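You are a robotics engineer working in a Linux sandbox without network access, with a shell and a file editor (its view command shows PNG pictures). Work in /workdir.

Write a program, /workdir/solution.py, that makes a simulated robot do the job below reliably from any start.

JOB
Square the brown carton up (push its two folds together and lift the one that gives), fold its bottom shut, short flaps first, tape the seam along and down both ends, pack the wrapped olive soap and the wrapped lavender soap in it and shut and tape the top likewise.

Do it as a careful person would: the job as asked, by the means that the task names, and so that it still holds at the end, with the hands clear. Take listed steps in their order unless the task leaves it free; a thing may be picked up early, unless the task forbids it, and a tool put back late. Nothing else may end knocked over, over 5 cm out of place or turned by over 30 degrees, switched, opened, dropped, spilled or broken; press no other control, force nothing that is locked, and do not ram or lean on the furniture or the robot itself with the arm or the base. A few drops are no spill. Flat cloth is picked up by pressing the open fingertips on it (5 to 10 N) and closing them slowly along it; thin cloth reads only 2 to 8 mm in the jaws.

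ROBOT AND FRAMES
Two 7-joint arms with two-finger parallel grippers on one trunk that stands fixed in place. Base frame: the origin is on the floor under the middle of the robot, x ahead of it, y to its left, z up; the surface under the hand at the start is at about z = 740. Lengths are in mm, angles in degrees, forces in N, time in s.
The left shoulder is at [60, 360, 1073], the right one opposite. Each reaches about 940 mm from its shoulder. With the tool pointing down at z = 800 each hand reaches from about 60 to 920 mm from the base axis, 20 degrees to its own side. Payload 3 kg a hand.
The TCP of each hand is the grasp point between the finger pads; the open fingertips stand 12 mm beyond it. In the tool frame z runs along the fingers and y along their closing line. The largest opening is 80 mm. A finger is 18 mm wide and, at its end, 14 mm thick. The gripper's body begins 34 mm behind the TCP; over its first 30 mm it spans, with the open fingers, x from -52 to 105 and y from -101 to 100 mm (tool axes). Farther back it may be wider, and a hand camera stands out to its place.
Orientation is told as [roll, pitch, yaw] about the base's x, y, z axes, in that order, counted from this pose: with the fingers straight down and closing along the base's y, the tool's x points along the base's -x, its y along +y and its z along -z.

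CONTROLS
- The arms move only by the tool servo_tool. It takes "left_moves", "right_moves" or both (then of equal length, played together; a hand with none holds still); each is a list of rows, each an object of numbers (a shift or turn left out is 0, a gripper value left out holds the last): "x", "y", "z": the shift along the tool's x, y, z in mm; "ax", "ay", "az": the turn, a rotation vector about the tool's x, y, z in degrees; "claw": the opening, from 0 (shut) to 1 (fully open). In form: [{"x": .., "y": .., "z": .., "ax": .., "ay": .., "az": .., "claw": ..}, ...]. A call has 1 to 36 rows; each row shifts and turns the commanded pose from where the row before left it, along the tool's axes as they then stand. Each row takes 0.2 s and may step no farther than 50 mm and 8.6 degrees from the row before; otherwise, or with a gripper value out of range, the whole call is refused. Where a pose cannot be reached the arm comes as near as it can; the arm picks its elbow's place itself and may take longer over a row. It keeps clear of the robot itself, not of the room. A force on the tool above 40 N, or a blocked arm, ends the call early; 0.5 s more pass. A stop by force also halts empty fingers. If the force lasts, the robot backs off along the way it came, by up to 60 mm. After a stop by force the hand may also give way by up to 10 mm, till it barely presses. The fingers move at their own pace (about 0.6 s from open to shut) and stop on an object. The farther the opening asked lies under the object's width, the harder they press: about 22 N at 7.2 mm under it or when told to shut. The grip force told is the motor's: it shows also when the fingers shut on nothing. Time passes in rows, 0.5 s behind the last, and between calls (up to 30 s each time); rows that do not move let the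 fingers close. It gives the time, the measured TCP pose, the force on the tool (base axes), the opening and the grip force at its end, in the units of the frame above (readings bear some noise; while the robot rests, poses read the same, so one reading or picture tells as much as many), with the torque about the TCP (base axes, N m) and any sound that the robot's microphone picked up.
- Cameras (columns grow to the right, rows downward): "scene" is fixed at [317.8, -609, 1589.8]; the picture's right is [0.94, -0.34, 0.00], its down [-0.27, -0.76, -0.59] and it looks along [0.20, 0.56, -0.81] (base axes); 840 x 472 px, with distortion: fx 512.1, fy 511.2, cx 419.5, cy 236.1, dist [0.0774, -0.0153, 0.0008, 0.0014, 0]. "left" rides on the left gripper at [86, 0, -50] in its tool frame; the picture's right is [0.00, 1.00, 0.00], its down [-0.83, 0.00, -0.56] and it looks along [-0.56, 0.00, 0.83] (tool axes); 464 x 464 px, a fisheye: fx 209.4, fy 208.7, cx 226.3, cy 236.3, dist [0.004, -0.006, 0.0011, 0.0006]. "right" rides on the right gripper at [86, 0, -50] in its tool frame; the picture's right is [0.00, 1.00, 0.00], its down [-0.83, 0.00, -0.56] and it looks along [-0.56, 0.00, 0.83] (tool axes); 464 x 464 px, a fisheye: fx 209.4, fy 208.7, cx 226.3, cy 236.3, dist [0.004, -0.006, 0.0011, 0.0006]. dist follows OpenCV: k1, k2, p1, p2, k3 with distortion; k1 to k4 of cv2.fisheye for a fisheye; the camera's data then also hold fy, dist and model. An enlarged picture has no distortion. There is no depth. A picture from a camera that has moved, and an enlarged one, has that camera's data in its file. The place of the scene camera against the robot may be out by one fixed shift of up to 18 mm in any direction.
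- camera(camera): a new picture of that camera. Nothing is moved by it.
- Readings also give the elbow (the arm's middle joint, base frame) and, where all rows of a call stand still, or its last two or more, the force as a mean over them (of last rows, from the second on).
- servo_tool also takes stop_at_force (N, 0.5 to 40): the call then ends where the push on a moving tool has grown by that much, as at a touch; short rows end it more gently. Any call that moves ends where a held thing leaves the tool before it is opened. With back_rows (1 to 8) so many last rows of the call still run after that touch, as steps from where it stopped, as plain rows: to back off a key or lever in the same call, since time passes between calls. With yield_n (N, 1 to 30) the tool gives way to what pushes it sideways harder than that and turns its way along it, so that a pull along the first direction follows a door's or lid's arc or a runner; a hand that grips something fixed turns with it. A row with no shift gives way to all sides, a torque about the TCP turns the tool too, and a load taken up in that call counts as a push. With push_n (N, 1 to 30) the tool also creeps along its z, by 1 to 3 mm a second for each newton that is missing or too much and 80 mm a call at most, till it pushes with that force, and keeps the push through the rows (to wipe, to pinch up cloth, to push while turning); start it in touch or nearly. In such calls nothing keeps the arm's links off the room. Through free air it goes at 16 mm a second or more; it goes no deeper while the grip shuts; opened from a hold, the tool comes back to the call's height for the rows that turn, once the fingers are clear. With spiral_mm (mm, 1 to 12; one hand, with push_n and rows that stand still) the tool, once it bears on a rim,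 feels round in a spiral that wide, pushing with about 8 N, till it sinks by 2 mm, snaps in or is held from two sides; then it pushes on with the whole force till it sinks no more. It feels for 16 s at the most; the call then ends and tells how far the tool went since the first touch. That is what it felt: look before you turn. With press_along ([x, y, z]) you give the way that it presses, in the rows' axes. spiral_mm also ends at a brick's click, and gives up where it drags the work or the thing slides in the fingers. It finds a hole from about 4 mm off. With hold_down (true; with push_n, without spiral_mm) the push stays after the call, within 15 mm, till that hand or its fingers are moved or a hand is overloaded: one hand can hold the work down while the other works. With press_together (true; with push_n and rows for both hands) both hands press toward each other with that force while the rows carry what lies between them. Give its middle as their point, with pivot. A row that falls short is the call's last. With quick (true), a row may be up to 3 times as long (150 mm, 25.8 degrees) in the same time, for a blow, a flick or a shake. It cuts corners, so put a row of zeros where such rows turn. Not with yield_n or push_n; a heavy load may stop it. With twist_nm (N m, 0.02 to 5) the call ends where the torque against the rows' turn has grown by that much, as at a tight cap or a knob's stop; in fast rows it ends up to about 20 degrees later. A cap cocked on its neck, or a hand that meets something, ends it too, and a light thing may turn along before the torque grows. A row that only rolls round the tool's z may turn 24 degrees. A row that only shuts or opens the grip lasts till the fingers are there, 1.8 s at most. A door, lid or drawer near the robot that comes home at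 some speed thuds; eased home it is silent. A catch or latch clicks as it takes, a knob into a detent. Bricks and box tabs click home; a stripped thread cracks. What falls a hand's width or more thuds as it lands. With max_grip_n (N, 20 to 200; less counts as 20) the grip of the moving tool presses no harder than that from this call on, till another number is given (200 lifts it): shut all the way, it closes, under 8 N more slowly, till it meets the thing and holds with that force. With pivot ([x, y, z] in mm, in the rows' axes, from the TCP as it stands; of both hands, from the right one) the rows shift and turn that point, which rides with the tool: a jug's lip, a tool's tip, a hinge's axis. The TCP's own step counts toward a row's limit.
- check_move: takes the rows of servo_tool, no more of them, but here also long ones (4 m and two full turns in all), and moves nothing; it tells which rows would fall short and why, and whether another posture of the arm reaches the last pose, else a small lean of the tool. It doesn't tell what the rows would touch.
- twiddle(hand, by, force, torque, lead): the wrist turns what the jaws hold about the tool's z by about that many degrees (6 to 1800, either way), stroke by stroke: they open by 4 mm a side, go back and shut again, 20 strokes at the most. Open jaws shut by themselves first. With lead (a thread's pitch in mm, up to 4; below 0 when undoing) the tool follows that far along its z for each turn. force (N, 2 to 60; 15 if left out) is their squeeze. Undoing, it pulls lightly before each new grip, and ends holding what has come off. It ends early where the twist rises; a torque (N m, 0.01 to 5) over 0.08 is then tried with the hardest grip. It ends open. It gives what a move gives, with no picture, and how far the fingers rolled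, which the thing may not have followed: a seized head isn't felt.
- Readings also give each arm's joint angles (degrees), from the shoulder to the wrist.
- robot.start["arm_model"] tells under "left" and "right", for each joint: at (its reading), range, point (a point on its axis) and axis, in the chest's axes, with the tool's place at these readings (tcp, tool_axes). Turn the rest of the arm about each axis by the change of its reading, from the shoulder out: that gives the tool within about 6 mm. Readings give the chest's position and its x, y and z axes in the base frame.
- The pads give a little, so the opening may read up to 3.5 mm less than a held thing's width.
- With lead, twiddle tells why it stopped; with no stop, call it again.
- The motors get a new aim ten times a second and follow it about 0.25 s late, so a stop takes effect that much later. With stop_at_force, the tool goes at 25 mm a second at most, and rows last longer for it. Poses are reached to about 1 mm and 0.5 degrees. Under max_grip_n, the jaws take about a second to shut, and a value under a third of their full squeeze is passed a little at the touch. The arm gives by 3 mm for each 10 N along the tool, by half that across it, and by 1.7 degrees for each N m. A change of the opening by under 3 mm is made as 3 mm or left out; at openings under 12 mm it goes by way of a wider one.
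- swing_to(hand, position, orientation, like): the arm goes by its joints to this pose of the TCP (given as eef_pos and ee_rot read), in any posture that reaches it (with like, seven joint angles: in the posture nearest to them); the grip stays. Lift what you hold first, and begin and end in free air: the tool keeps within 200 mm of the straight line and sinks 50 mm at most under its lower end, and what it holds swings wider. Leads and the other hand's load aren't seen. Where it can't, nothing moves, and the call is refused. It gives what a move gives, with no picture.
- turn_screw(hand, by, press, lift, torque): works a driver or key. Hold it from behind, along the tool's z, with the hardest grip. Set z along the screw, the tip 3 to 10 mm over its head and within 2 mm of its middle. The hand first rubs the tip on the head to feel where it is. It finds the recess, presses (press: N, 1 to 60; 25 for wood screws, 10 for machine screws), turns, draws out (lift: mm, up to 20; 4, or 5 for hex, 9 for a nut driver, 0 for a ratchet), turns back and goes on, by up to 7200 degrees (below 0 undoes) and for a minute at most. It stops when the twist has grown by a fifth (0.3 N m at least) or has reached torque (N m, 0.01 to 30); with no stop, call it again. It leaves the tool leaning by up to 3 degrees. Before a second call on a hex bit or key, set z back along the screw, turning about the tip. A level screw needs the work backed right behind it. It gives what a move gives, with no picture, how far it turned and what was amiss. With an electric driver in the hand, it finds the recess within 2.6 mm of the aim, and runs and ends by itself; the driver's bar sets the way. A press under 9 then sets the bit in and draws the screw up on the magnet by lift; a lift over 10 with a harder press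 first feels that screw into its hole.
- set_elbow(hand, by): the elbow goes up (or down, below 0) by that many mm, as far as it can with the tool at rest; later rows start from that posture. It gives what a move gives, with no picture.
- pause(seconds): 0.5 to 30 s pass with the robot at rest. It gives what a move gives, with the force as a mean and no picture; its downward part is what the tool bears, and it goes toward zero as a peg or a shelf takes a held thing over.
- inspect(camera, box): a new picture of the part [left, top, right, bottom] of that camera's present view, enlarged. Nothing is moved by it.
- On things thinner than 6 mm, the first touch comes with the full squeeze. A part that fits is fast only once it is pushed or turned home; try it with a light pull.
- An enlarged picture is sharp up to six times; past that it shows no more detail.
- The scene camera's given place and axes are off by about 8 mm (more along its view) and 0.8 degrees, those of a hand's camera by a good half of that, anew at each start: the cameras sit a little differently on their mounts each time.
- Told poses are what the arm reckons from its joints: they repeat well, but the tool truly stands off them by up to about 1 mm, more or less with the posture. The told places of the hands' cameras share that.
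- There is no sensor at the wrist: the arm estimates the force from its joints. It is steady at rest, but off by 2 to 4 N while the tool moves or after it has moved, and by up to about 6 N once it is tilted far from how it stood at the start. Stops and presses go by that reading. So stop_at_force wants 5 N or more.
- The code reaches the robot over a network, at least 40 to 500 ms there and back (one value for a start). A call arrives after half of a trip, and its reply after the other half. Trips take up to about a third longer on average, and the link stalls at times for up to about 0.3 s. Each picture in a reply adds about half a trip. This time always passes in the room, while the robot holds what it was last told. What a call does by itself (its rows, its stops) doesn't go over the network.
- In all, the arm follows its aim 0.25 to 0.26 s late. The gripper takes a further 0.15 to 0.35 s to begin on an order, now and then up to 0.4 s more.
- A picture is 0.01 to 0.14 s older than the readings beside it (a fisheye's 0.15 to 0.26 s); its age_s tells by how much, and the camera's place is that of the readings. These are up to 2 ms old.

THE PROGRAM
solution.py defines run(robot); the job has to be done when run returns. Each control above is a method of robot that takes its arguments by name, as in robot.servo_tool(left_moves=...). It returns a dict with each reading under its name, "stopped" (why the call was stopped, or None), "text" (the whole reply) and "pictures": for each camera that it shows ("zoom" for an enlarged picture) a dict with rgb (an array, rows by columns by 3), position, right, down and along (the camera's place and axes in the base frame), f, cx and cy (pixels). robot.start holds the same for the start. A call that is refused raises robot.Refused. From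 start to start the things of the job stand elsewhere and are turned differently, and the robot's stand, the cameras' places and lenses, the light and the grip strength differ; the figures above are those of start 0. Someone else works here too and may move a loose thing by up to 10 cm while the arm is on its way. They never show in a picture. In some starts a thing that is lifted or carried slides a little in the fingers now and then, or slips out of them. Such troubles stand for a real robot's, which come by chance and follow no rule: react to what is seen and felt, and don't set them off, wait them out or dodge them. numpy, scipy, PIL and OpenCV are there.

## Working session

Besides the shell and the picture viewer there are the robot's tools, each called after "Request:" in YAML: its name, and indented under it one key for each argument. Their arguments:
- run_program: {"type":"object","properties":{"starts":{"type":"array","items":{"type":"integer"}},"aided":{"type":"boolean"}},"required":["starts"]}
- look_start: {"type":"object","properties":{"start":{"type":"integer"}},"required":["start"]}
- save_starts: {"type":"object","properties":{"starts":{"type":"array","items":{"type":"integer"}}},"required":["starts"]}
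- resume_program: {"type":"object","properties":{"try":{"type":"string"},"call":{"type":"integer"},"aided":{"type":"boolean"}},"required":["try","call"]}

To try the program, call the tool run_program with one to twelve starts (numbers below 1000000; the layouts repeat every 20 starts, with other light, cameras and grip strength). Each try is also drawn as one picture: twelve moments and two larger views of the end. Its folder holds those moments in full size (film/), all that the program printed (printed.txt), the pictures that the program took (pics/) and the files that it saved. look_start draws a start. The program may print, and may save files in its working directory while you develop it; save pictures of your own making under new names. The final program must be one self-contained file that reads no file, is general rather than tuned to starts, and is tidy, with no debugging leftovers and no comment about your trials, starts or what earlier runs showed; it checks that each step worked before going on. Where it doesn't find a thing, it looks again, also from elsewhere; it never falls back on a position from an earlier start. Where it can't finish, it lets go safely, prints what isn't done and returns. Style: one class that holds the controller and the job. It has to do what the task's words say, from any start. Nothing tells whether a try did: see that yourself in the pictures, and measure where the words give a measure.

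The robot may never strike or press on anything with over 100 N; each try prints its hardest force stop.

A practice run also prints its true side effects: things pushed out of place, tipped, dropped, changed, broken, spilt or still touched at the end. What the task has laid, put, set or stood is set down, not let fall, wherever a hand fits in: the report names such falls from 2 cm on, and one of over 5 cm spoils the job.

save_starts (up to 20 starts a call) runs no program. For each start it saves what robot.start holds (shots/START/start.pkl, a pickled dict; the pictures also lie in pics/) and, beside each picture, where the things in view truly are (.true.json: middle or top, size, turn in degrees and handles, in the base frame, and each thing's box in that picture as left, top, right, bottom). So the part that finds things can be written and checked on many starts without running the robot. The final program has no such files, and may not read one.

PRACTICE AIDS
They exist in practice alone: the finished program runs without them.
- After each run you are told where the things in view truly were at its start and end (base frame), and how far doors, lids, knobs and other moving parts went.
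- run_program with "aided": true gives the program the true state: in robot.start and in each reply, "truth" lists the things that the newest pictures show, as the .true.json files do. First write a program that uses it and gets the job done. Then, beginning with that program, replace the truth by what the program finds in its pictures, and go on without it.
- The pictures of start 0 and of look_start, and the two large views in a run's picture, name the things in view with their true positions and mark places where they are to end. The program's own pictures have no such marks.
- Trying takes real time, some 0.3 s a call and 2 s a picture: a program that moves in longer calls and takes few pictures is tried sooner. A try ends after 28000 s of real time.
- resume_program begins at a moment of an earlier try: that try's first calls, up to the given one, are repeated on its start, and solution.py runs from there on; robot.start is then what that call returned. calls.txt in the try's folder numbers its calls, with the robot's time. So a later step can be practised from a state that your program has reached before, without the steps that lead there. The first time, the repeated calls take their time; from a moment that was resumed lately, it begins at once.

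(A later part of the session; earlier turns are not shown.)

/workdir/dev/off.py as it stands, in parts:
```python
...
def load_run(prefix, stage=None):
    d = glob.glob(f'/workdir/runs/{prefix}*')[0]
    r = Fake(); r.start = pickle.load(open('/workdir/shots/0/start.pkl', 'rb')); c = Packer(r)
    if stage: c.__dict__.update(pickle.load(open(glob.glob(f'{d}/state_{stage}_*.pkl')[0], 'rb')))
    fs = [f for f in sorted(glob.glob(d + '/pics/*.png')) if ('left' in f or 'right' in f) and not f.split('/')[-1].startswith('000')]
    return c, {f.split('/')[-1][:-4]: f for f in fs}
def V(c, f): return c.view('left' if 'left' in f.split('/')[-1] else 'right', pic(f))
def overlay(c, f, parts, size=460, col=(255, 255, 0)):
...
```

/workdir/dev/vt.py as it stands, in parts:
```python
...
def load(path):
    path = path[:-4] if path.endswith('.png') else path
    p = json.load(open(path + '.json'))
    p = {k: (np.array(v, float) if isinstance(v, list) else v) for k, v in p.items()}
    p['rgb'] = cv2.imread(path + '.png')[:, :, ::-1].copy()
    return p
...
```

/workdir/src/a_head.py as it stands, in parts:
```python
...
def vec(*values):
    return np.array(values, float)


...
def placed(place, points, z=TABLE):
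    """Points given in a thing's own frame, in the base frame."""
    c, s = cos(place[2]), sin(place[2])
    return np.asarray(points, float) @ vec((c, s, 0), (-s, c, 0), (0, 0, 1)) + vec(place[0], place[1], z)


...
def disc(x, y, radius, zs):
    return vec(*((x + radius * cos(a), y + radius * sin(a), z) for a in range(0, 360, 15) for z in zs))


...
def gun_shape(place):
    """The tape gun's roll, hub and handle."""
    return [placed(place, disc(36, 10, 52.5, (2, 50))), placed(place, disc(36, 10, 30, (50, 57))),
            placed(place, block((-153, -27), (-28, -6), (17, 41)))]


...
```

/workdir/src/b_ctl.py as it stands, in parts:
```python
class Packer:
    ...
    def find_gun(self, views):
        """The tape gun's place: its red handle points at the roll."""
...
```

```bash
cd /workdir; cat dev/b.py dev/dbg.py dev/ed.py dev/off.py dev/f.py dev/p.sh; head -50 dev/kin2.py; cat dev/m.py
```

```text
"""build: b.py [final] [until=STEP] [from=RUNPREFIX:STEP]"""
import sys, glob, re, base64, zlib
o = dict(a.split('=') if '=' in a else (a, 1) for a in sys.argv[1:])
src = ''.join(open(f).read() for f in sorted(glob.glob('/workdir/src/*.py')))
if 'final' in o:
    src = ''.join(l for l in src.splitlines(True) if not l.rstrip().endswith('#D'))
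else:
    res = None
    if 'from' in o:
        r, st = o['from'].split(':'); f = glob.glob(f'/workdir/runs/{r}*/state_{st}_*.pkl')[0]
        n = int(re.search(r'_(\d+)\.pkl', f).group(1)); res = (int(st), n, base64.b64encode(zlib.compress(open(f, 'rb').read())).decode())
        print('resume', f.split('/')[-2], 'call', n)
    src += open('/workdir/dev/dbg.py').read() + f"\nRESUME = {res!r}\nUNTIL = {o.get('until')!r}\n"
    if 'extra' in o: src += open(o['extra']).read()
open('/workdir/solution.py', 'w').write(src); compile(src, 'solution.py', 'exec')


import json as _json
np.set_printoptions(precision=1, suppress=True, linewidth=200)
TRUTH = {}
CALLS = [0]


def dbg_reply(c, control, reply):
    CALLS[0] += 1
    for ln in reply.get('text', '').split('\n'):
        if ln and not ln.startswith(('clock', 'left_', 'right_', 'chest', 'left joints', 'right joints', 'stopped', 'taken', 'stops so far')) and 'times; it has' not in ln and 'rip' not in ln:
            print('   >>', CALLS[0], ln[:160])
    if reply.get('stopped'): print('   STOP', CALLS[0], reply['stopped'][:100])
    t = reply.get('truth')
    if t and control == 'camera':
        for x in (t['things'] if isinstance(t, dict) else t): TRUTH[x['name']] = x


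def dbg_true(name):
    x = TRUTH.get(name)
    return None if x is None else vec(*x['centre'][:2], x['yaw'])


def dbg(c, tag, cam=None):
    s = f"[{CALLS[0]}|{c.state['clock']:.0f}s] {tag}"
    if cam and 'truth' in c.robot.start:
        TRUTH.clear(); c.call('camera', camera=cam); T = TRUTH
        g = lambda n: T.get('brown carton ' + n, {}).get('now', float('nan'))
        k = T.get('brown carton', {})
        s += f" C {k.get('centre')} y{k.get('yaw')} t{k.get('tilt')} W{g('right wall'):.0f}"
        for e in ('bottom', 'top'):
            s += f" {e[0]}:" + ','.join(f"{g(w + ' ' + e + ' flap'):.0f}" for w in ('left', 'right', 'front', 'back'))
    print(s, 'FL', c.force('left').round(), 'FR', c.force('right').round())


def dbg_q(c, tag):
    print(tag, *[f"{h[0]} {c.pose(h)[0].round()} q{np.round(c.state[h + '_joint angles']).astype(int)}" for h in HANDS])


def dbg_save(c, stage):
    d = {}
    for k, v in c.__dict__.items():
        if k in ('robot', 'state', 'heard'): continue
        d[k] = v
    import pickle
    STEP[0] += 1
    pickle.dump(d, open(f'state_{STEP[0]}_{CALLS[0]}.pkl', 'wb'))
    print(f'== {STEP[0]} {stage.__name__} call {CALLS[0]}')


def dbg_flat(c):
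    t = dbg_true('brown carton')
    if t is not None:
        t[:2] = placed(t, (75, 0, 0))[:2]; print('flat', c.carton, 'err', wrap(c.carton - t))
    else: print('flat', c.carton)


def dbg_survey(c):
    dbg_flat(c)
    for n, p in list(c.soaps.items()) + [('gun', c.gun)]:
        t = dbg_true('red tape gun' if n == 'gun' else f'wrapped {n} soap')
        print(n, p, 'err', None if t is None else wrap(p[:3] - t, 180))
    print('spot', c.spot, 'leaflet', dbg_true('leaflet'))
    im = np.dstack([(c.ground > 0) * 160, (c.ground > 0) * 160, (c.obstacles < 0) * 255]).astype(np.uint8)
    for part in flat_shape(c.carton) + [np.vstack(soap_shape(s)) for s in c.soaps.values()] + [placed(c.spot, block((-113, 113), (-78, 78), [0]))]:
        cv2.polylines(im, [cv2.convexHull(cells(part))], True, (255, 255, 255))
    cv2.imwrite('map.png', im[::-1, ::-1])


STEP = [0]


def dbg_steps(c, steps):
    a = 0
    if RESUME:
        import pickle, base64, zlib
        a, CALLS[0], blob = RESUME
        c.__dict__.update(pickle.loads(zlib.decompress(base64.b64decode(blob))))
    STEP[0] = a
    return steps[a:int(UNTIL) if UNTIL else None]


def dbg_box():
    """true (x, y, yaw) of the standing carton's middle"""
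    T = TRUTH; k = T.get('brown carton')
    if not k: return None
    P = [T['brown carton ' + w + ' wall']['centre'] for w in ('left', 'right') if 'brown carton ' + w + ' wall' in T]
    if len(P) < 2:
        if 'brown carton back wall' not in T: return None
        P = [k['centre'], T['brown carton back wall']['centre']]
    return vec(*np.mean(P, 0)[:2], k['yaw'])


def dbg_standing(c, found, grade):
    t = dbg_box(); g = lambda n: TRUTH.get('brown carton ' + n, {}).get('now', float('nan'))
    s = '' if t is None else f"err {wrap(found[:3] - t, 180)} W{g('right wall'):.0f}" + ''.join(f" {e[0]}:" + ','.join(f"{g(w + ' ' + e + ' flap'):.0f}" for w in ('left', 'right', 'front', 'back')) for e in ('bottom', 'top'))
    print(f'[{CALLS[0]}] standing', found, round(grade, 2), s)
def sub(f, a, b):
    f = '/workdir/src/' + f if '/' not in f else f
    s = open(f).read(); assert s.count(a) == 1, (f, s.count(a), a[:60]); open(f, 'w').write(s.replace(a, b))
def cut(f, a, b, new):
    """replace from the start of a up to (not including) b"""
    f = '/workdir/src/' + f if '/' not in f else f
    s = open(f).read(); i = s.index(a); j = s.index(b, i + 1) if b else len(s); open(f, 'w').write(s[:i] + new + s[j:])
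import sys, pickle, json, time, glob
exec(''.join(open(f).read() for f in sorted(glob.glob('/workdir/src/*.py'))) + open('/workdir/dev/dbg.py').read())
class Fake: pass
def pic(f):
    p = json.load(open(f[:-4] + '.json')); p['rgb'] = cv2.imread(f)[:, :, ::-1].copy(); return p
def load_run(prefix, stage=None):
    d = glob.glob(f'/workdir/runs/{prefix}*')[0]
    r = Fake(); r.start = pickle.load(open('/workdir/shots/0/start.pkl', 'rb')); c = Packer(r)
    if stage: c.__dict__.update(pickle.load(open(glob.glob(f'{d}/state_{stage}_*.pkl')[0], 'rb')))
    fs = [f for f in sorted(glob.glob(d + '/pics/*.png')) if ('left' in f or 'right' in f) and not f.split('/')[-1].startswith('000')]
    return c, {f.split('/')[-1][:-4]: f for f in fs}
def V(c, f): return c.view('left' if 'left' in f.split('/')[-1] else 'right', pic(f))
def overlay(c, f, parts, size=460, col=(255, 255, 0)):
    v = V(c, f); P = np.vstack(parts); m = (P.min(0) + P.max(0)) / 2; r = np.linalg.norm(P - m, axis=1).max() * 1.15
    R = axes(m - v['position'], v['axes'][:, 0]); fo = size / 2 * np.linalg.norm(m - v['position']) / r
    g = (np.arange(size) - size / 2) / fo; rays = np.stack(np.broadcast_arrays(g[None, :], g[:, None], 1.0), -1) @ R.T
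    v['bgr'] = cv2.imread(f); im, shown = sample(v, v['position'] + rays, 'bgr'); im = im.copy(); im[~shown] //= 2
    for p in parts:
        l = (p - v['position']) @ R; uv = l[:, :2] / l[:, 2:] * fo + size / 2
        cv2.polylines(im, [cv2.convexHull(np.rint(uv * 16).astype(np.int32))], True, col, 1, cv2.LINE_AA, 4)
    return im
import sys, glob, subprocess
# usage: f.py [run-prefix] [frames...]  -> tmp/a.jpg
d = sorted(glob.glob('/workdir/runs/*'))[-1] if len(sys.argv) < 2 or sys.argv[1] == '-' else sorted(glob.glob('/workdir/runs/' + sys.argv[1] + '*'))[0]
fs = sorted(glob.glob(d + '/film/*.png'))
if len(sys.argv) > 2: fs = [fs[int(k)] for k in sys.argv[2:]]
cols = 3 if len(fs) > 4 else 2
subprocess.run(['python3', '/workdir/dev/m.py', '/workdir/tmp/a.jpg', str(cols), str(240 if len(fs) > 6 else 270 if len(fs) > 4 else 380)] + fs)
#!/bin/sh
# compact view of the last run's printed output: p.sh [first-n-lines]
d=$(ls -d /workdir/runs/* | tail -1)
head -${1:-200} $d/printed.txt | sed -E 's/\.0([],])/\1/g; s/ +/ /g' | cut -c1-230
import pickle, numpy as np
_s = pickle.load(open('/workdir/shots/0/start.pkl', 'rb'))
def rotm(ax, ang):
    K = np.array([[0, -ax[2], ax[1]], [ax[2], 0, -ax[0]], [-ax[1], ax[0], 0]])
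    return np.eye(3) + np.sin(ang)[:, None, None] * K + (1 - np.cos(ang))[:, None, None] * (K @ K)
class Arm:
    """batched FK / IK"""
    def __init__(s, hand, start=_s):
        m = start['arm_model'][hand]; s.at = np.array(m['at']); s.rng = np.array(m['range'])
        c = np.array(start['chest position'])
        s.pt = np.array(m['point']) + c; s.ax = np.array(m['axis']); s.tcp = np.array(m['tcp']) + c; s.R = np.array(m['tool_axes']).T
        s.ax /= np.linalg.norm(s.ax, axis=1, keepdims=True)
    def fk(s, q):
        n = len(q); R = np.tile(np.eye(3), (n, 1, 1)); t = np.zeros((n, 3)); P = []; Ax = []
        for i in range(7):
            J = rotm(s.ax[i], np.radians(q[:, i] - s.at[i]))
            P.append(R @ s.pt[i] + t); Ax.append(R @ s.ax[i])
            t = t + np.einsum('nij,nj->ni', R, s.pt[i] - J @ s.pt[i]); R = R @ J
        return R @ s.tcp + t, R @ s.R, np.stack(P, 1), np.stack(Ax, 1)
    def err(s, q, p, R):
        x, Q, P, Ax = s.fk(q); D = R @ Q.transpose(0, 2, 1)
        v = np.stack([D[:, 2, 1] - D[:, 1, 2], D[:, 0, 2] - D[:, 2, 0], D[:, 1, 0] - D[:, 0, 1]], 1) / 2
        sn = np.linalg.norm(v, axis=1, keepdims=True) + 1e-12; an = np.arctan2(sn, (np.trace(D, axis1=1, axis2=2)[:, None] - 1) / 2)
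        return np.concatenate([(p - x) / 300, v / sn * an], 1), np.concatenate([np.cross(Ax, x[:, None] - P) / 300, Ax], 2).transpose(0, 2, 1), P
    def ik(s, p, R, q0, it=30, pull=0.15):
        q = np.array(q0, float)
        for k in range(it):
            e, J, P = s.err(q, p, R)
            Ji = J.transpose(0, 2, 1) @ np.linalg.inv(J @ J.transpose(0, 2, 1) + 1e-4 * np.eye(6))
            g = (np.exp(-(q - s.rng[:, 0]) / 12) - np.exp(-(s.rng[:, 1] - q) / 12)) * pull * (k < it - 4)
            dq = np.einsum('nij,nj->ni', Ji, e - np.einsum('nij,nj->ni', J, g)) + g
            dq *= np.minimum(1, 0.25 / (np.abs(dq).max(1, keepdims=True) + 1e-9))
            q = np.clip(q + np.degrees(dq), s.rng[:, 0], s.rng[:, 1])
        e, J, P = s.err(q, p, R)
        return q, np.linalg.norm(e, axis=1) * 300, P
    def margin(s, q): return np.minimum(q - s.rng[:, 0], s.rng[:, 1] - q)
import sys,cv2,numpy as np
# usage: m.py out cols height files...
out,cols,h=sys.argv[1],int(sys.argv[2]),int(sys.argv[3])
ims=[]
for f in sys.argv[4:]:
    im=cv2.imread(f); s=h/im.shape[0]
    im=cv2.resize(im,None,fx=s,fy=s,interpolation=cv2.INTER_AREA if s<1 else cv2.INTER_CUBIC)[:h]
    cv2.putText(im,f.split('/')[-1][:-4],(5,18),0,0.6,(0,255,255),2)
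    ims.append(im)
w=max(i.shape[1] for i in ims)
ims=[np.pad(i,((0,h-i.shape[0]),(0,w-i.shape[1]),(0,0))) for i in ims]
while len(ims)%cols: ims.append(np.zeros_like(ims[0]))
cv2.imwrite(out,np.vstack([np.hstack(ims[j:j+cols]) for j in range(0,len(ims),cols)]),[cv2.IMWRITE_JPEG_QUALITY,88])
```

```bash
cd /workdir; sh dev/p.sh 80; ls runs/030*/ runs/030*/pics runs/030*/film; tail -45 runs/030*/calls.txt | cut -c1-200
```

```text
[87|156s] creased C [387, 161, 866] y-91.0 t90 W88 b:136,131,0,0 t:0,0,0,0 FL [ 2. -2. 5.] FR [-2. 2. 6.]
[93] standing [463.9 160.6 -90.9 -0. -0.3] 0.84 err [0.4 2.6 0.1] W88 b:70,67,0,0 t:0,0,1,0
== 6 crease_short_flaps call 93
[97|171s] flap held 3.2 FL [ 2. -1. -1.] FR [-2. 1. 1.]
[104] standing [469.2 177.7 -0.1 0.8 3.3] 0.95 err [ 0.7 0.2 -0.1] W87 b:70,67,0,0 t:0,0,1,-0
== 7 steer call 104
[107|189s] spread FL [ 1. -0. 8.] FR [-3. 2. 7.]
[112] standing [469.9 178.6 0.4 -39.5 0.1] 0.85 err [1.9 0.6 0.4] W90 b:70,67,-39,-39 t:0,0,1,0
== 8 spread_long_flaps call 112
[116|203s] short 50 C [469, 101, 866] y0.0 t90 W90 b:70,67,-39,-39 t:0,0,1,0 FL [ 2. -0. -1.] FR [ 0. -2. 3.]
[118|205s] short 90 C [472, 97, 866] y2.0 t90 W88 b:70,89,-39,-39 t:0,0,1,0 FL [ 1. -1. 3.] FR [ 1. -1. 3.]
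 STOP 122 stopped in row 3 (left hand): the held thing left the tool; the commanded pose is now the measured o
 STOP 123 stopped in row 3 (left hand): the held thing left the tool; the commanded pose is now the measured o
 STOP 124 stopped in row 3 (left hand): the held thing left the tool; the commanded pose is now the measured o
[124|211s] pinched 18.2 4.3 C [470, 93, 866] y4.0 t90 W86 b:70,155,-38,-39 t:0,0,1,0 FL [0. 0. 0.] FR [ 1. -1. 3.]
[133] standing [476.2 167.9 4.8 -38.4 2.8] 0.85 err [ 1.7 0.4 -0.2] W87 b:69,85,-38,-39 t:0,0,1,0
[137|230s] short 50 C [477, 91, 866] y5.0 t90 W87 b:69,85,-38,-39 t:0,0,1,0 FL [ 1. -2. -0.] FR [-1. -0. -1.]
[139|233s] short 90 C [475, 91, 866] y5.0 t90 W87 b:90,84,-38,-39 t:0,0,1,0 FL [ 1. -2. 1.] FR [-0. 1. 1.]
 STOP 144 stopped in row 3 (right hand): the held thing left the tool; the commanded pose is now the measured 
 STOP 145 stopped in row 3 (right hand): the held thing left the tool; the commanded pose is now the measured 
[145|239s] pinched 18.6 4.0 C [483, 96, 867] y8.0 t90 W86 b:155,84,-38,-39 t:0,0,1,0 FL [ 0. -2. 1.] FR [-1. 1. -0.]
[154] standing [471.7 174.2 9.1 -38.5 3.1] 0.86 err [2.2 1.2 1.1] W87 b:84,84,-38,-39 t:0,0,1,0
== 9 fold_short_flaps call 154
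[156|256s] long C [478, 100, 866] y9.0 t90 Wnan b:90,90,90,90 t:0,nan,1,1 FL [-2. 2. 13.] FR [ 1. -1. 8.]
[162] standing [467.6 177.2 9.6 44. 2.4] 0.87 err [0.6 1.2 0.6] Wnan b:87,88,45,45 t:0,nan,1,1
== 10 fold_long_flaps call 162
[165|270s] held C [478, 89, 866] y8.0 t90 Wnan b:90,90,90,90 t:0,nan,1,2 FL [-3. -2. 26.] FR [ 2. -0. -1.]
gun [ 496.7 -534.3 9.1] [ 489. -536. 10.]
q l [408. 172. 933.] q[-21 -24 63 161 112 16 -96] r [ 657. 204. 1180.] q[25 39 12 71 92 65 67]
[176|295s] far wall FL [-3. -2. 27.] FR [ 3. 3. -1.]
 >> 178 heard: snap
[178|304s] mid {'rip', 'snap'} FL [-4. -2. 27.] FR [-2. 1. 0.]
q l [378. 321. 994.] q[ 63 -47 -47 159 132 -28 -163] r [ 223. 131. 1054.] q[ 29 -11 31 154 136 66 -32]
 >> 182 left hand out of reach, approached as far as the arm can: row 3 (row 3: joint 6, 7 at its end (1 is at the shoulder); short by 4.0 mm and 1.0 degrees)
 >> 183 left hand out of reach, approached as far as the arm can: row 5 (row 5: joint 6, 7 at its end (1 is at the shoulder); short by 5.0 mm and 2.0 degrees)
[184|324s] near wall {'rip', 'snap'} FL [-0. -3. 0.] FR [-2. 2. -0.]
[185|326s] cut {'rip', 'snap'} FL [ 1. -4. -1.] FR [-3. 3. -1.]
q l [441. 305. 982.] q[ 88 -38 -76 138 151 -33 -209] r [ 249. 135. 1010.] q[ 26 0 30 150 133 69 -21]
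 >> 187 left hand out of reach, approached as far as the arm can: row 1 (row 1: joint 6, 7 at its end (1 is at the shoulder); short by 8.0 mm and 0.0 degrees)
 >> 188 heard: snap
 >> 194 left hand out of reach, approached as far as the arm can: row 1 (row 1: joint 6, 7 at its end (1 is at the shoulder); short by 8.0 mm and 2.0 degrees)
[197] standing [468.9 162.7 7. 104.5 4.3] 0.96 err [-3.1 -3.3 -1. ] Wnan b:90,90,86,86 t:0,0,1,2
== 11 tape call 197
runs/030_start14/:
calls.txt
film
film.png
pics
printed.txt
solution.py
state_10_162.pkl
state_11_197.pkl
state_6_93.pkl
state_7_104.pkl
state_8_112.pkl
state_9_154.pkl

runs/030_start14/film:
00_75s.png
01_88s.png
02_107s.png
03_121s.png
04_141s.png
05_169s.png
06_192s.png
07_227s.png
08_256s.png
09_270s.png
10_324s.png
11_347s.png

runs/030_start14/pics:
107_right.json
107_right.png
111_left.json
111_left.png
116_left.json
116_left.png
117_right.json
117_right.png
129_left.json
129_left.png
130_right.json
130_right.png
138_left.json
138_left.png
139_right.json
139_right.png
145_right.json
145_right.png
147_right.json
147_right.png
153_right.json
153_right.png
161_left.json
161_left.png
162_right.json
162_right.png
168_left.json
168_left.png
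170_left.json
170_left.png
176_left.json
176_left.png
184_left.json
184_left.png
185_right.json
185_right.png
189_scene.json
189_scene.png
193_left.json
193_left.png
194_right.json
194_right.png
199_right.json
199_right.png
202_right.json
202_right.png
233_left.json
233_left.png
234_right.json
234_right.png
153 248.0 s camera
154 248.1 s camera
155 250.1 s servo_tool
156 256.1 s servo_tool
157 256.2 s camera
158 259.8 s servo_tool
159 261.1 s servo_tool
160 262.1 s pause
161 262.2 s camera
162 262.3 s camera
163 264.3 s servo_tool
164 266.7 s servo_tool
165 269.9 s servo_tool
166 269.9 s camera
167 273.6 s servo_tool
168 274.7 s pause
169 274.8 s camera
170 276.6 s servo_tool
171 279.7 s servo_tool
172 282.6 s servo_tool
173 285.9 s servo_tool
174 291.2 s servo_tool
175 293.4 s servo_tool
176 295.3 s servo_tool
177 299.7 s servo_tool
178 303.7 s servo_tool
179 309.6 s servo_tool
180 312.9 s servo_tool
181 315.5 s servo_tool
182 316.7 s servo_tool
183 318.2 s servo_tool
184 324.0 s servo_tool
185 326.3 s servo_tool
186 327.9 s servo_tool
187 328.6 s servo_tool
188 331.4 s servo_tool
189 335.3 s servo_tool
190 338.1 s servo_tool
191 339.8 s servo_tool
192 341.4 s servo_tool
193 344.3 s servo_tool
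194 345.7 s servo_tool
195 346.8 s pause
196 346.8 s camera
197 346.9 s camera
```

```bash
cd /workdir; python3 dev/f.py -; cat > tmp/lay.py <<'E'
import json,glob
for s in range(20):
    f=glob.glob(f'/workdir/shots/{s}/pics/*scene*.true.json')
    if not f: print(s,'none'); continue
    t=json.load(open(f[0])); t=t['things'] if isinstance(t,dict) else t
    d={x['name']:x for x in t}
    print(s,' '.join(f"{n.split()[-1][:4] if 'soap' not in n else n.split()[1][:3]}({d[n]['centre'][0]:.0f},{d[n]['centre'][1]:.0f},{d[n]['yaw']:.0f})" for n in d if 'wall' not in n and 'flap' not in n))
E
python3 tmp/lay.py
```

```text
Traceback (most recent call last):
  File "/workdir/tmp/lay.py", line 7, in <module>
    print(s,' '.join(f"{n.split()[-1][:4] if 'soap' not in n else n.split()[1][:3]}({d[n]['centre'][0]:.0f},{d[n]['centre'][1]:.0f},{d[n]['yaw']:.0f})" for n in d if 'wall' not in n and 'flap' not in n))
            ~~~~~~~~^^^^^^^^^^^^^^^^^^^^^^^^^^^^^^^^^^^^^^^^^^^^^^^^^^^^^^^^^^^^^^^^^^^^^^^^^^^^^^^^^^^^^^^^^^^^^^^^^^^^^^^^^^^^^^^^^^^^^^^^^^^^^^^^^^^^^^^^^^^^^^^^^^^^^^^^^^^^^^^^^^^^^^^^^^^^^^^^^^^^^^
  File "/workdir/tmp/lay.py", line 7, in <genexpr>
    print(s,' '.join(f"{n.split()[-1][:4] if 'soap' not in n else n.split()[1][:3]}({d[n]['centre'][0]:.0f},{d[n]['centre'][1]:.0f},{d[n]['yaw']:.0f})" for n in d if 'wall' not in n and 'flap' not in n))
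                                                                                     ~~~~^^^^^^^^^^
KeyError: 'centre'
```

View /workdir/tmp/a.jpg

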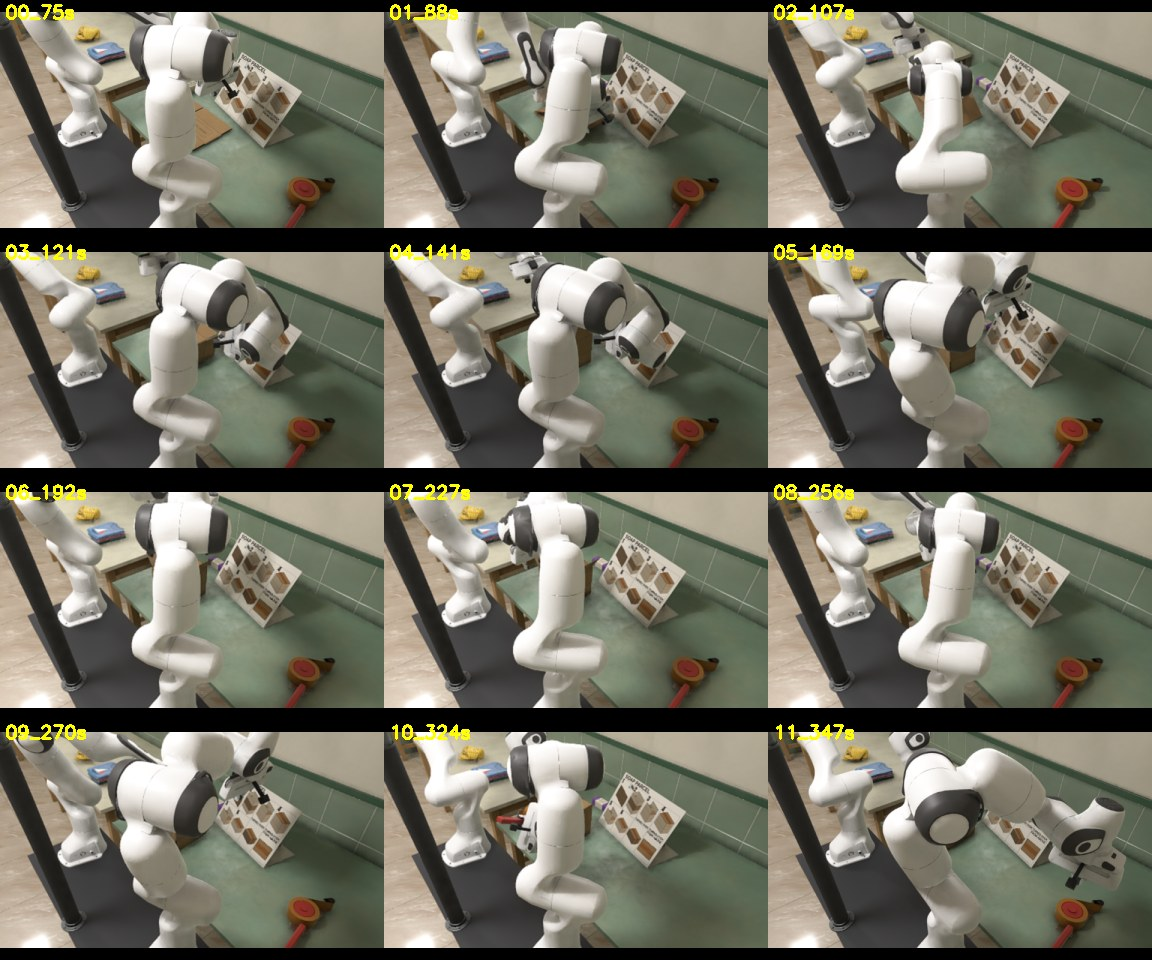

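```bash
cd /workdir; d=runs/030_start14/pics; python3 dev/m.py tmp/a.jpg 3 464 $d/202_right.png $d/233_left.png $d/234_right.png; cat > tmp/lay.py <<'E'
import json,glob
for s in range(20):
    d={}
    for f in glob.glob(f'/workdir/shots/{s}/pics/*.true.json'):
        t=json.load(open(f)); t=t['things'] if isinstance(t,dict) else t
        d.update({x['name']:x for x in t if 'centre' in x})
    print(s,' '.join(f"{n.split()[-1][:4] if 'soap' not in n else n.split()[1][:3]}({d[n]['centre'][0]:.0f},{d[n]['centre'][1]:.0f},{d[n].get('yaw',0):.0f})" for n in ('brown carton','wrapped olive soap','wrapped lavender soap','red tape gun','leaflet') if n in d))
print(list(d))
E
python3 tmp/lay.py
```

```text
0 cart(425,-111,-85) oli(424,80,91) lav(569,51,-17) leaf(916,-199,-92)
1 cart(647,-208,110) oli(586,151,123) lav(733,171,41)
2 cart(429,-122,-79) oli(454,96,-77) lav(667,69,-112) leaf(898,-183,-108)
3 cart(635,-75,-90) oli(596,251,125) lav(749,149,-112) gun(689,-486,10)
4 cart(674,-240,-96) oli(557,168,-151) lav(591,14,161) gun(639,-636,10)
5 cart(481,44,-103) oli(489,226,164) lav(676,146,125) gun(589,-486,10) leaf(939,-96,-93)
6 cart(649,-23,-90) oli(513,224,-121) lav(751,186,110) gun(689,-486,10)
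7 cart(588,-140,-61) oli(394,98,-108) lav(564,72,-34) gun(539,-586,10)
8 cart(482,-224,-104) oli(336,56,-75) lav(468,101,-117) gun(489,-636,10) leaf(794,-300,-90)
9 oli(302,89,90) lav(476,214,121) leaf(833,-186,-101)
10 cart(629,-208,-24) oli(597,107,-73) lav(708,37,-80) gun(689,-636,10)
11 cart(703,-47,-85) oli(524,220,8) lav(729,239,95) gun(689,-486,10)
12 cart(481,-221,-87) oli(437,-49,-1) lav(634,20,136) gun(589,-586,10) leaf(878,-207,-85)
13 cart(653,-86,-80) oli(493,187,-162) lav(734,190,34) gun(639,-486,10)
14 cart(490,-112,-99) oli(356,185,167) lav(477,143,-80) leaf(746,-70,-100)
15 cart(484,-238,-100) oli(453,1,64) lav(626,79,110) gun(589,-586,10)
16 cart(588,-148,-34) oli(490,58,132) lav(744,211,32) gun(639,-536,10)
17 cart(496,-128,-87) oli(491,109,112) lav(618,106,-31) gun(589,-536,10) leaf(872,-126,-109)
18 oli(493,34,-84) lav(698,42,47) gun(639,-636,10) leaf(896,-297,-92)
19 cart(343,-6,-92) oli(578,201,100) lav(444,174,-167) gun(489,-486,10) leaf(829,-21,-75)
['brown carton', 'wrapped olive soap', 'wrapped lavender soap', 'brown carton back top flap', 'brown carton front top flap', 'brown carton left top flap', 'brown carton back wall', 'leaflet', 'brown carton left wall', 'brown carton back bottom flap', 'red tape gun', 'brown carton front bottom flap', 'brown carton left bottom flap']
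```

View /workdir/tmp/a.jpg

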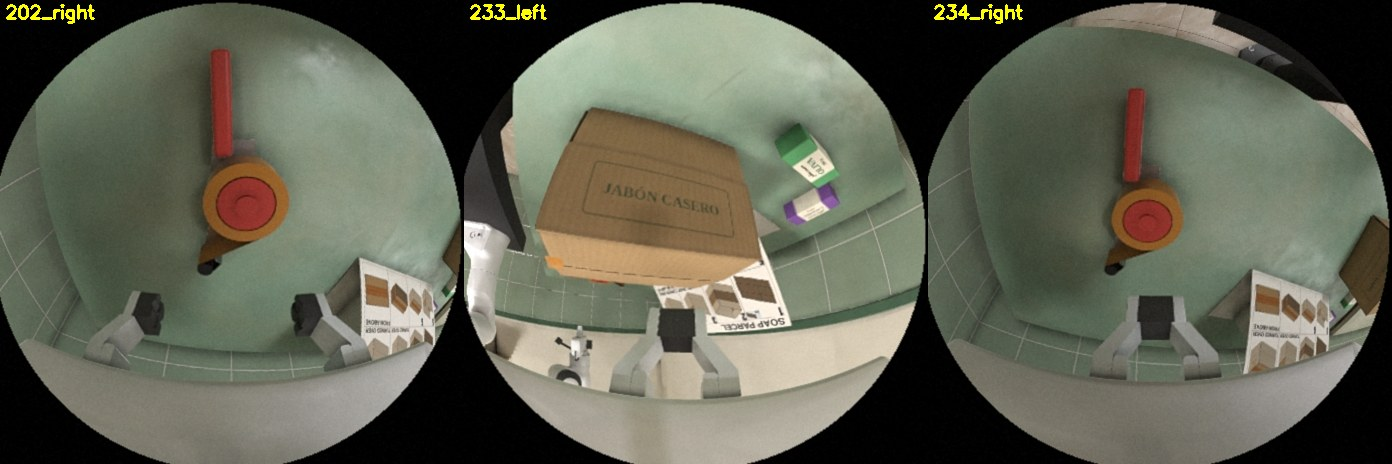

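```bash
cd /workdir; python3 - <<'E'
import cv2,numpy as np
a=cv2.imread('runs/030_start14/film.png'); print(a.shape)
b=cv2.imread('runs/030_start14/pics/233_left.png')[190:310,60:310]
b=cv2.resize(b,None,fx=4,fy=4,interpolation=cv2.INTER_CUBIC)
h=a.shape[0]
c=a[int(h*0.55):]
c=cv2.resize(c,(1000,int(c.shape[0]*1000/c.shape[1])))
cv2.imwrite('tmp/a.jpg',np.vstack([b,c]))
E
cat runs/030*/printed.txt | tail -12 | cut -c1-300; ls runs/025*/pics | tail; python3 - <<'E'
import json
t=json.load(open('/workdir/shots/14/pics/000_right.true.json'))
for x in (t['things'] if isinstance(t,dict) else t):
    if 'gun' in x['name'] or 'tape' in x['name']: print(x)
E
```

```text
(1000, 1280, 3)
[178|304s] mid {'rip', 'snap'} FL [-4. -2. 27.] FR [-2.  1.  0.]
q l [378. 321. 994.] q[  63  -47  -47  159  132  -28 -163] r [ 223.  131. 1054.] q[ 29 -11  31 154 136  66 -32]
   >> 182 left hand out of reach, approached as far as the arm can: row 3 (row 3: joint 6, 7 at its end (1 is at the shoulder); short by 4.0 mm and 1.0 degrees)
   >> 183 left hand out of reach, approached as far as the arm can: row 5 (row 5: joint 6, 7 at its end (1 is at the shoulder); short by 5.0 mm and 2.0 degrees)
[184|324s] near wall {'rip', 'snap'} FL [-0. -3.  0.] FR [-2.  2. -0.]
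[185|326s] cut {'rip', 'snap'} FL [ 1. -4. -1.] FR [-3.  3. -1.]
q l [441. 305. 982.] q[  88  -38  -76  138  151  -33 -209] r [ 249.  135. 1010.] q[ 26   0  30 150 133  69 -21]
   >> 187 left hand out of reach, approached as far as the arm can: row 1 (row 1: joint 6, 7 at its end (1 is at the shoulder); short by 8.0 mm and 0.0 degrees)
   >> 188 heard: snap
   >> 194 left hand out of reach, approached as far as the arm can: row 1 (row 1: joint 6, 7 at its end (1 is at the shoulder); short by 8.0 mm and 2.0 degrees)
[197] standing [468.9 162.7   7.  104.5   4.3] 0.96 err [-3.1 -3.3 -1. ] Wnan b:90,90,86,86 t:0,0,1,2
== 11 tape call 197
346_right.json
346_right.png
348_right.json
348_right.png
350_right.json
350_right.png
353_left.json
353_left.png
354_zoom.json
354_zoom.png
```

View /workdir/tmp/a.jpg

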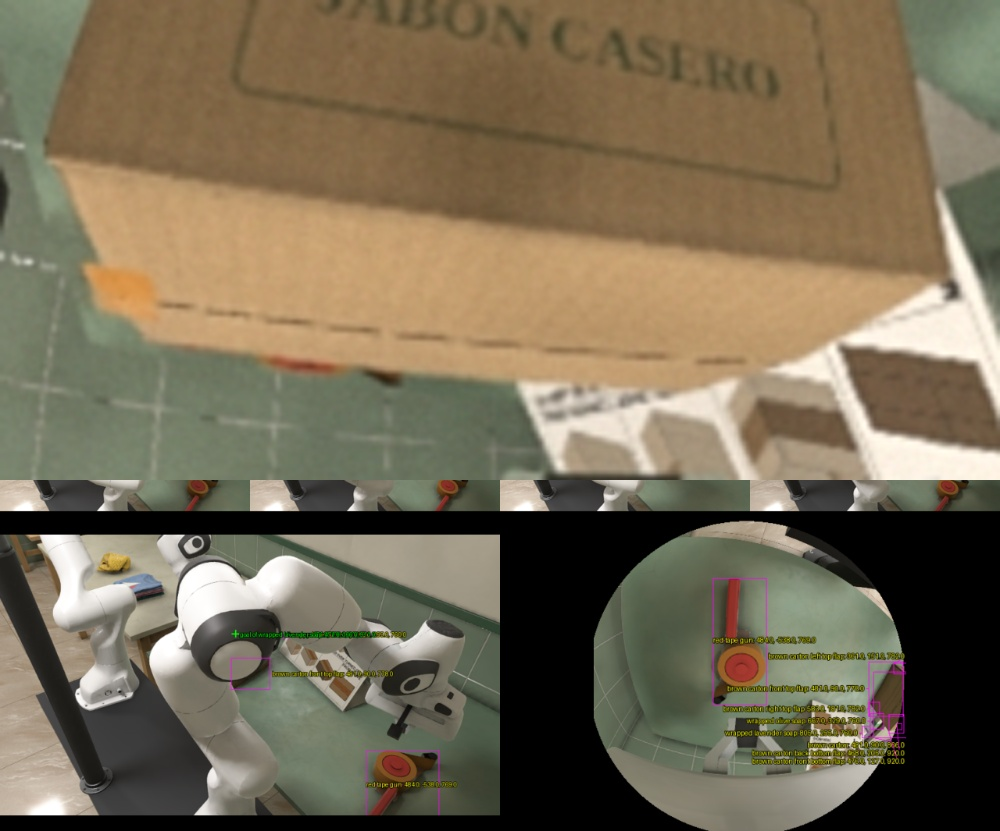

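```bash
cd /workdir; d=runs/025_start3/pics; python3 dev/m.py tmp/a.jpg 3 464 $d/350_right.png $d/353_left.png $d/354_zoom.png; cat runs/025*/printed.txt | cut -c1-220 | tail -40; grep -n "def run" -A60 runs/025*/solution.py | tail -62
```

```text
   >> heard: rip, rip
top nom [-95.5   0.3  13.7] true [-93.    0.9  13.4] turn 0.7 F [ 2.1 -2.3 16.1] T [0.53, -0.26, -0.25] w 21.9
leant nom [-97.    0.1  11.9] true [-95.5   0.3  13.5] turn 0.5 F [-0.2 -0.7  3.5] T [0.26, -0.73, -0.38] w 22.1
corner nom [-126.6    0.7   -8.9] true [-126.4    0.4   -8.9] turn 0.0 F [-1.4 -1.6 -2.2] T [0.2, 0.43, -0.24] w 22.1
   >> heard: rip
in nom [-122.7    0.8  -13.6] true [-123.     1.   -14.1] turn -0.3 F [-5.  -1.4 -2.4] T [0.31, 0.94, -0.31] w 22.1
   >> heard: rip
z-25 nom [-122.2    1.2  -32.2] true [-124.1    1.   -35. ] turn -1.0 F [-5.6 -2.2 -1.8] T [0.17, 0.76, -0.33] w 22.1
   >> heard: rip
z-55 nom [-122.1    0.7  -62. ] true [-124.2    0.   -65. ] turn -1.1 F [-4.6 -1.1 -2.4] T [0.42, 0.7, -0.34] w 22.3
phi50 nom [-120.9   -0.   -61.5] true [-123.8    0.1  -64.5] turn -1.3 F [-4.  -1.1 -2.5] T [0.29, 0.78, -0.37] w 22.3
   >> heard: snap
phi42 nom [-121.8   -0.2  -60.3] true [-125.2    0.   -63.4] turn -1.5 F [-6.7 -0.8 -4.1] T [0.48, 0.7, -0.51] w 22.3
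phi36 nom [-124.4    0.2  -59.2] true [-126.    -0.   -60.6] turn -0.7 F [-10.2  -2.9   0.4] T [0.26, 0.69, -0.68] w 22.3
phi30 nom [-127.6    0.9  -57.5] true [-132.5   -0.2  -60.3] turn -1.7 F [-13.8  -1.5   5.4] T [0.27, 0.73, -0.61] w 22.5
phi24 nom [-130.6    2.6  -56.2] true [-146.4    0.5  -59. ] turn -4.8 F [-15.2  -0.7  10.3] T [0.45, 0.74, -0.51] w 23.5
off nom [-145.1   -1.7  -58.6] true [-147.    -3.   -59.6] turn -0.8 F [ 0.  -1.2 -4.1] T [0.63, 0.29, -0.21] w 22.1
off nom [-169.5    0.1  -54.5] true [-170.    -1.6  -55.6] turn -0.4 F [ 0.  -0.8 -3.9] T [0.53, 0.27, -0.13] w 22.1
146:def run(robot):
147-    c = Ctl(robot)
148-    O, K = A(606.5, -53, 917), rot(Z, 4)
149-    def gun(e, z, phi): return tip(O + K @ A(e, 0, z), K @ rot(Y, -phi) @ frame(Y, Z), ROLLER)
150-    def say(tag):
151-        c.truth = {}; c.cam('right'); g = c.truth['red tape gun']; R = c.ori('right'); p = c.pos('right')
152-        a, b = np.array(g['centre']), np.array(g['handles'][0]); d = R.T @ (a - b); turn = math.degrees(math.atan2(d[1], -d[0])) - 10.1
153-        roll = a + R @ rot(Z, -turn) @ A(-141.3, -50.3, 0)
154-        print(tag, 'nom', K.T @ (p + R @ ROLLER - O), 'true', K.T @ (roll - O), f'turn {turn:.1f}', 'F', c.force('right'), 'T', c.s['right_torque'], 'w', c.s['right_width'])
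155-    p = c.pos('left')
156-    c.path(left=[(p + Z * 25, None), (p + A(-30, 120, 60), None)], step=12)
157-    c.go('right', *gun(0, 11, 0))
158-    c.path(right=[gun(-30, 11, 10), gun(-100, 11, 10)], sync=False, step=15); say('top')
159-    c.path(right=[gun(-100, 11.5, p) for p in range(15, 61, 5)], sync=False, step=20); say('leant')
160-    RL = K @ rot(Z, -90) @ rot(Y, -25) @ R0
161-    c.path(left=[tip(O + K @ A(55, 130, 70), RL), tip(O + K @ A(55, 45, 40), RL)])
162-    c.path(left=[tip(O + K @ A(55, 45, -1), RL)], step=6)
163-    c.path(right=[gun(-116, 11.5, 60), gun(-124, 9, 60), gun(-129, 2, 60), gun(-127, -4, 60)], sync=False, step=6); say('corner')
164-    c.go('right', *gun(-120, -5, 60), sync=False, step=5); say('in')
165-    for z in (-25, -55):
166-        c.go('right', *gun(-120, z, 60), sync=False, step=5); say(f'z{z}')
167-    for phi in (50, 42, 36, 30, 24):
168-        c.go('right', *gun(-120 - max(0, 28.5 * math.sin(math.radians(66 - phi)) - 12), -55, phi), sync=False, step=8); say(f'phi{phi}')
169-    c.go('right', *gun(-150, -55, 24), step=5); say('off')
170-    c.go('right', *gun(-170, -55, 24), step=5); say('off')
171-    c.go('left', c.pos('left') + A(0, 80, 80))
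172-    c.go('left', *c.look('left', O + A(-125, -8, -30), 220, (0.35, -1, -0.45), -Z)); c.cam('left'); c.zoom('left', [126, 136, 326, 336])
```

View /workdir/tmp/a.jpg

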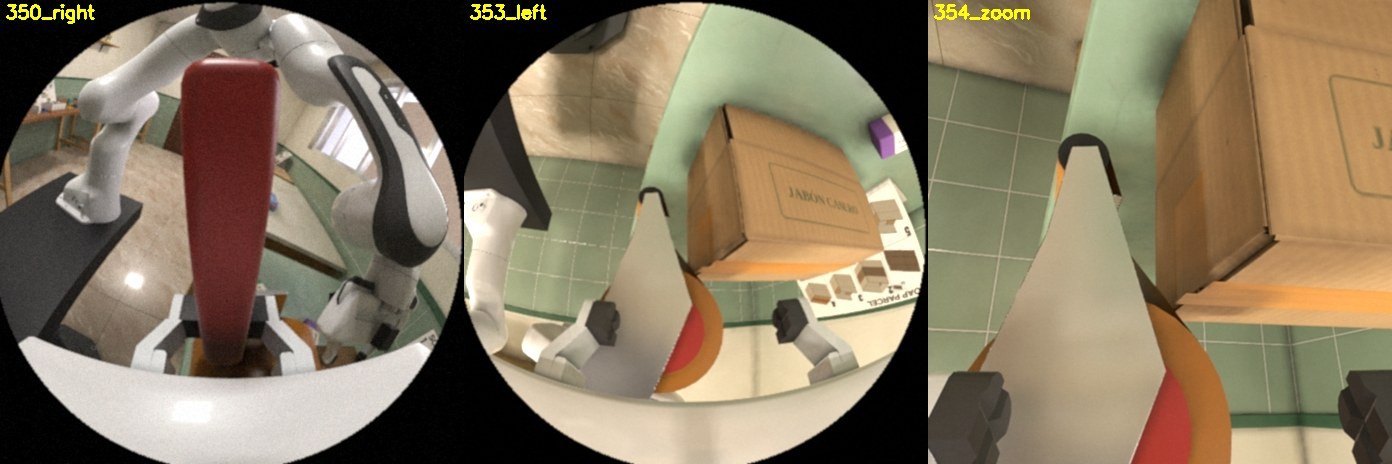

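```bash
cd /workdir; ls runs/02[6-9]*/state*; cat > tmp/t1.py <<'E'
exec(open('/workdir/dev/off.py').read())
c, fs = load_run('030', 11)
print(c.mount)
f = fs['202_right']; v = V(c, f)
t = vec(489, -536, 10)
print(c.find_gun([v]))
a = overlay(c, f, gun_shape(t) + [placed(t, disc(141.3, -50.3, 12, (2, 50)))], 700)
f2 = fs['234_right']; print(c.find_gun([V(c, f2)]))
cv2.imwrite('tmp/a.jpg', a)
E
python3 tmp/t1.py
```

```text
runs/026_start14/state_park_soaps_35.pkl
runs/026_start14/state_survey_13.pkl
runs/027_start14/state_park_soaps_35.pkl
runs/027_start14/state_slide_flat_47.pkl
runs/027_start14/state_square_up_83.pkl
runs/027_start14/state_survey_13.pkl
runs/028_start14/state_square_up_74.pkl
runs/028_start14/state_stand_on_top_85.pkl
runs/029_start14/state_5_85.pkl
runs/029_start14/state_fold_long_flaps_158.pkl
runs/029_start14/state_fold_short_flaps_150.pkl
runs/029_start14/state_spread_long_flaps_104.pkl
runs/029_start14/state_square_up_74.pkl
runs/029_start14/state_stand_on_top_85.pkl
runs/029_start14/state_steer_96.pkl
{'left': array([ 5.8, -3.3, -1.5, -0.1,  0.2,  0.2]), 'right': array([ 0.1,  5.4, -7.6,  0.2, -0.3, -0.2])}
[ 496.7 -534.3    9.1]
[ 490.8 -537.3    7.8]
```

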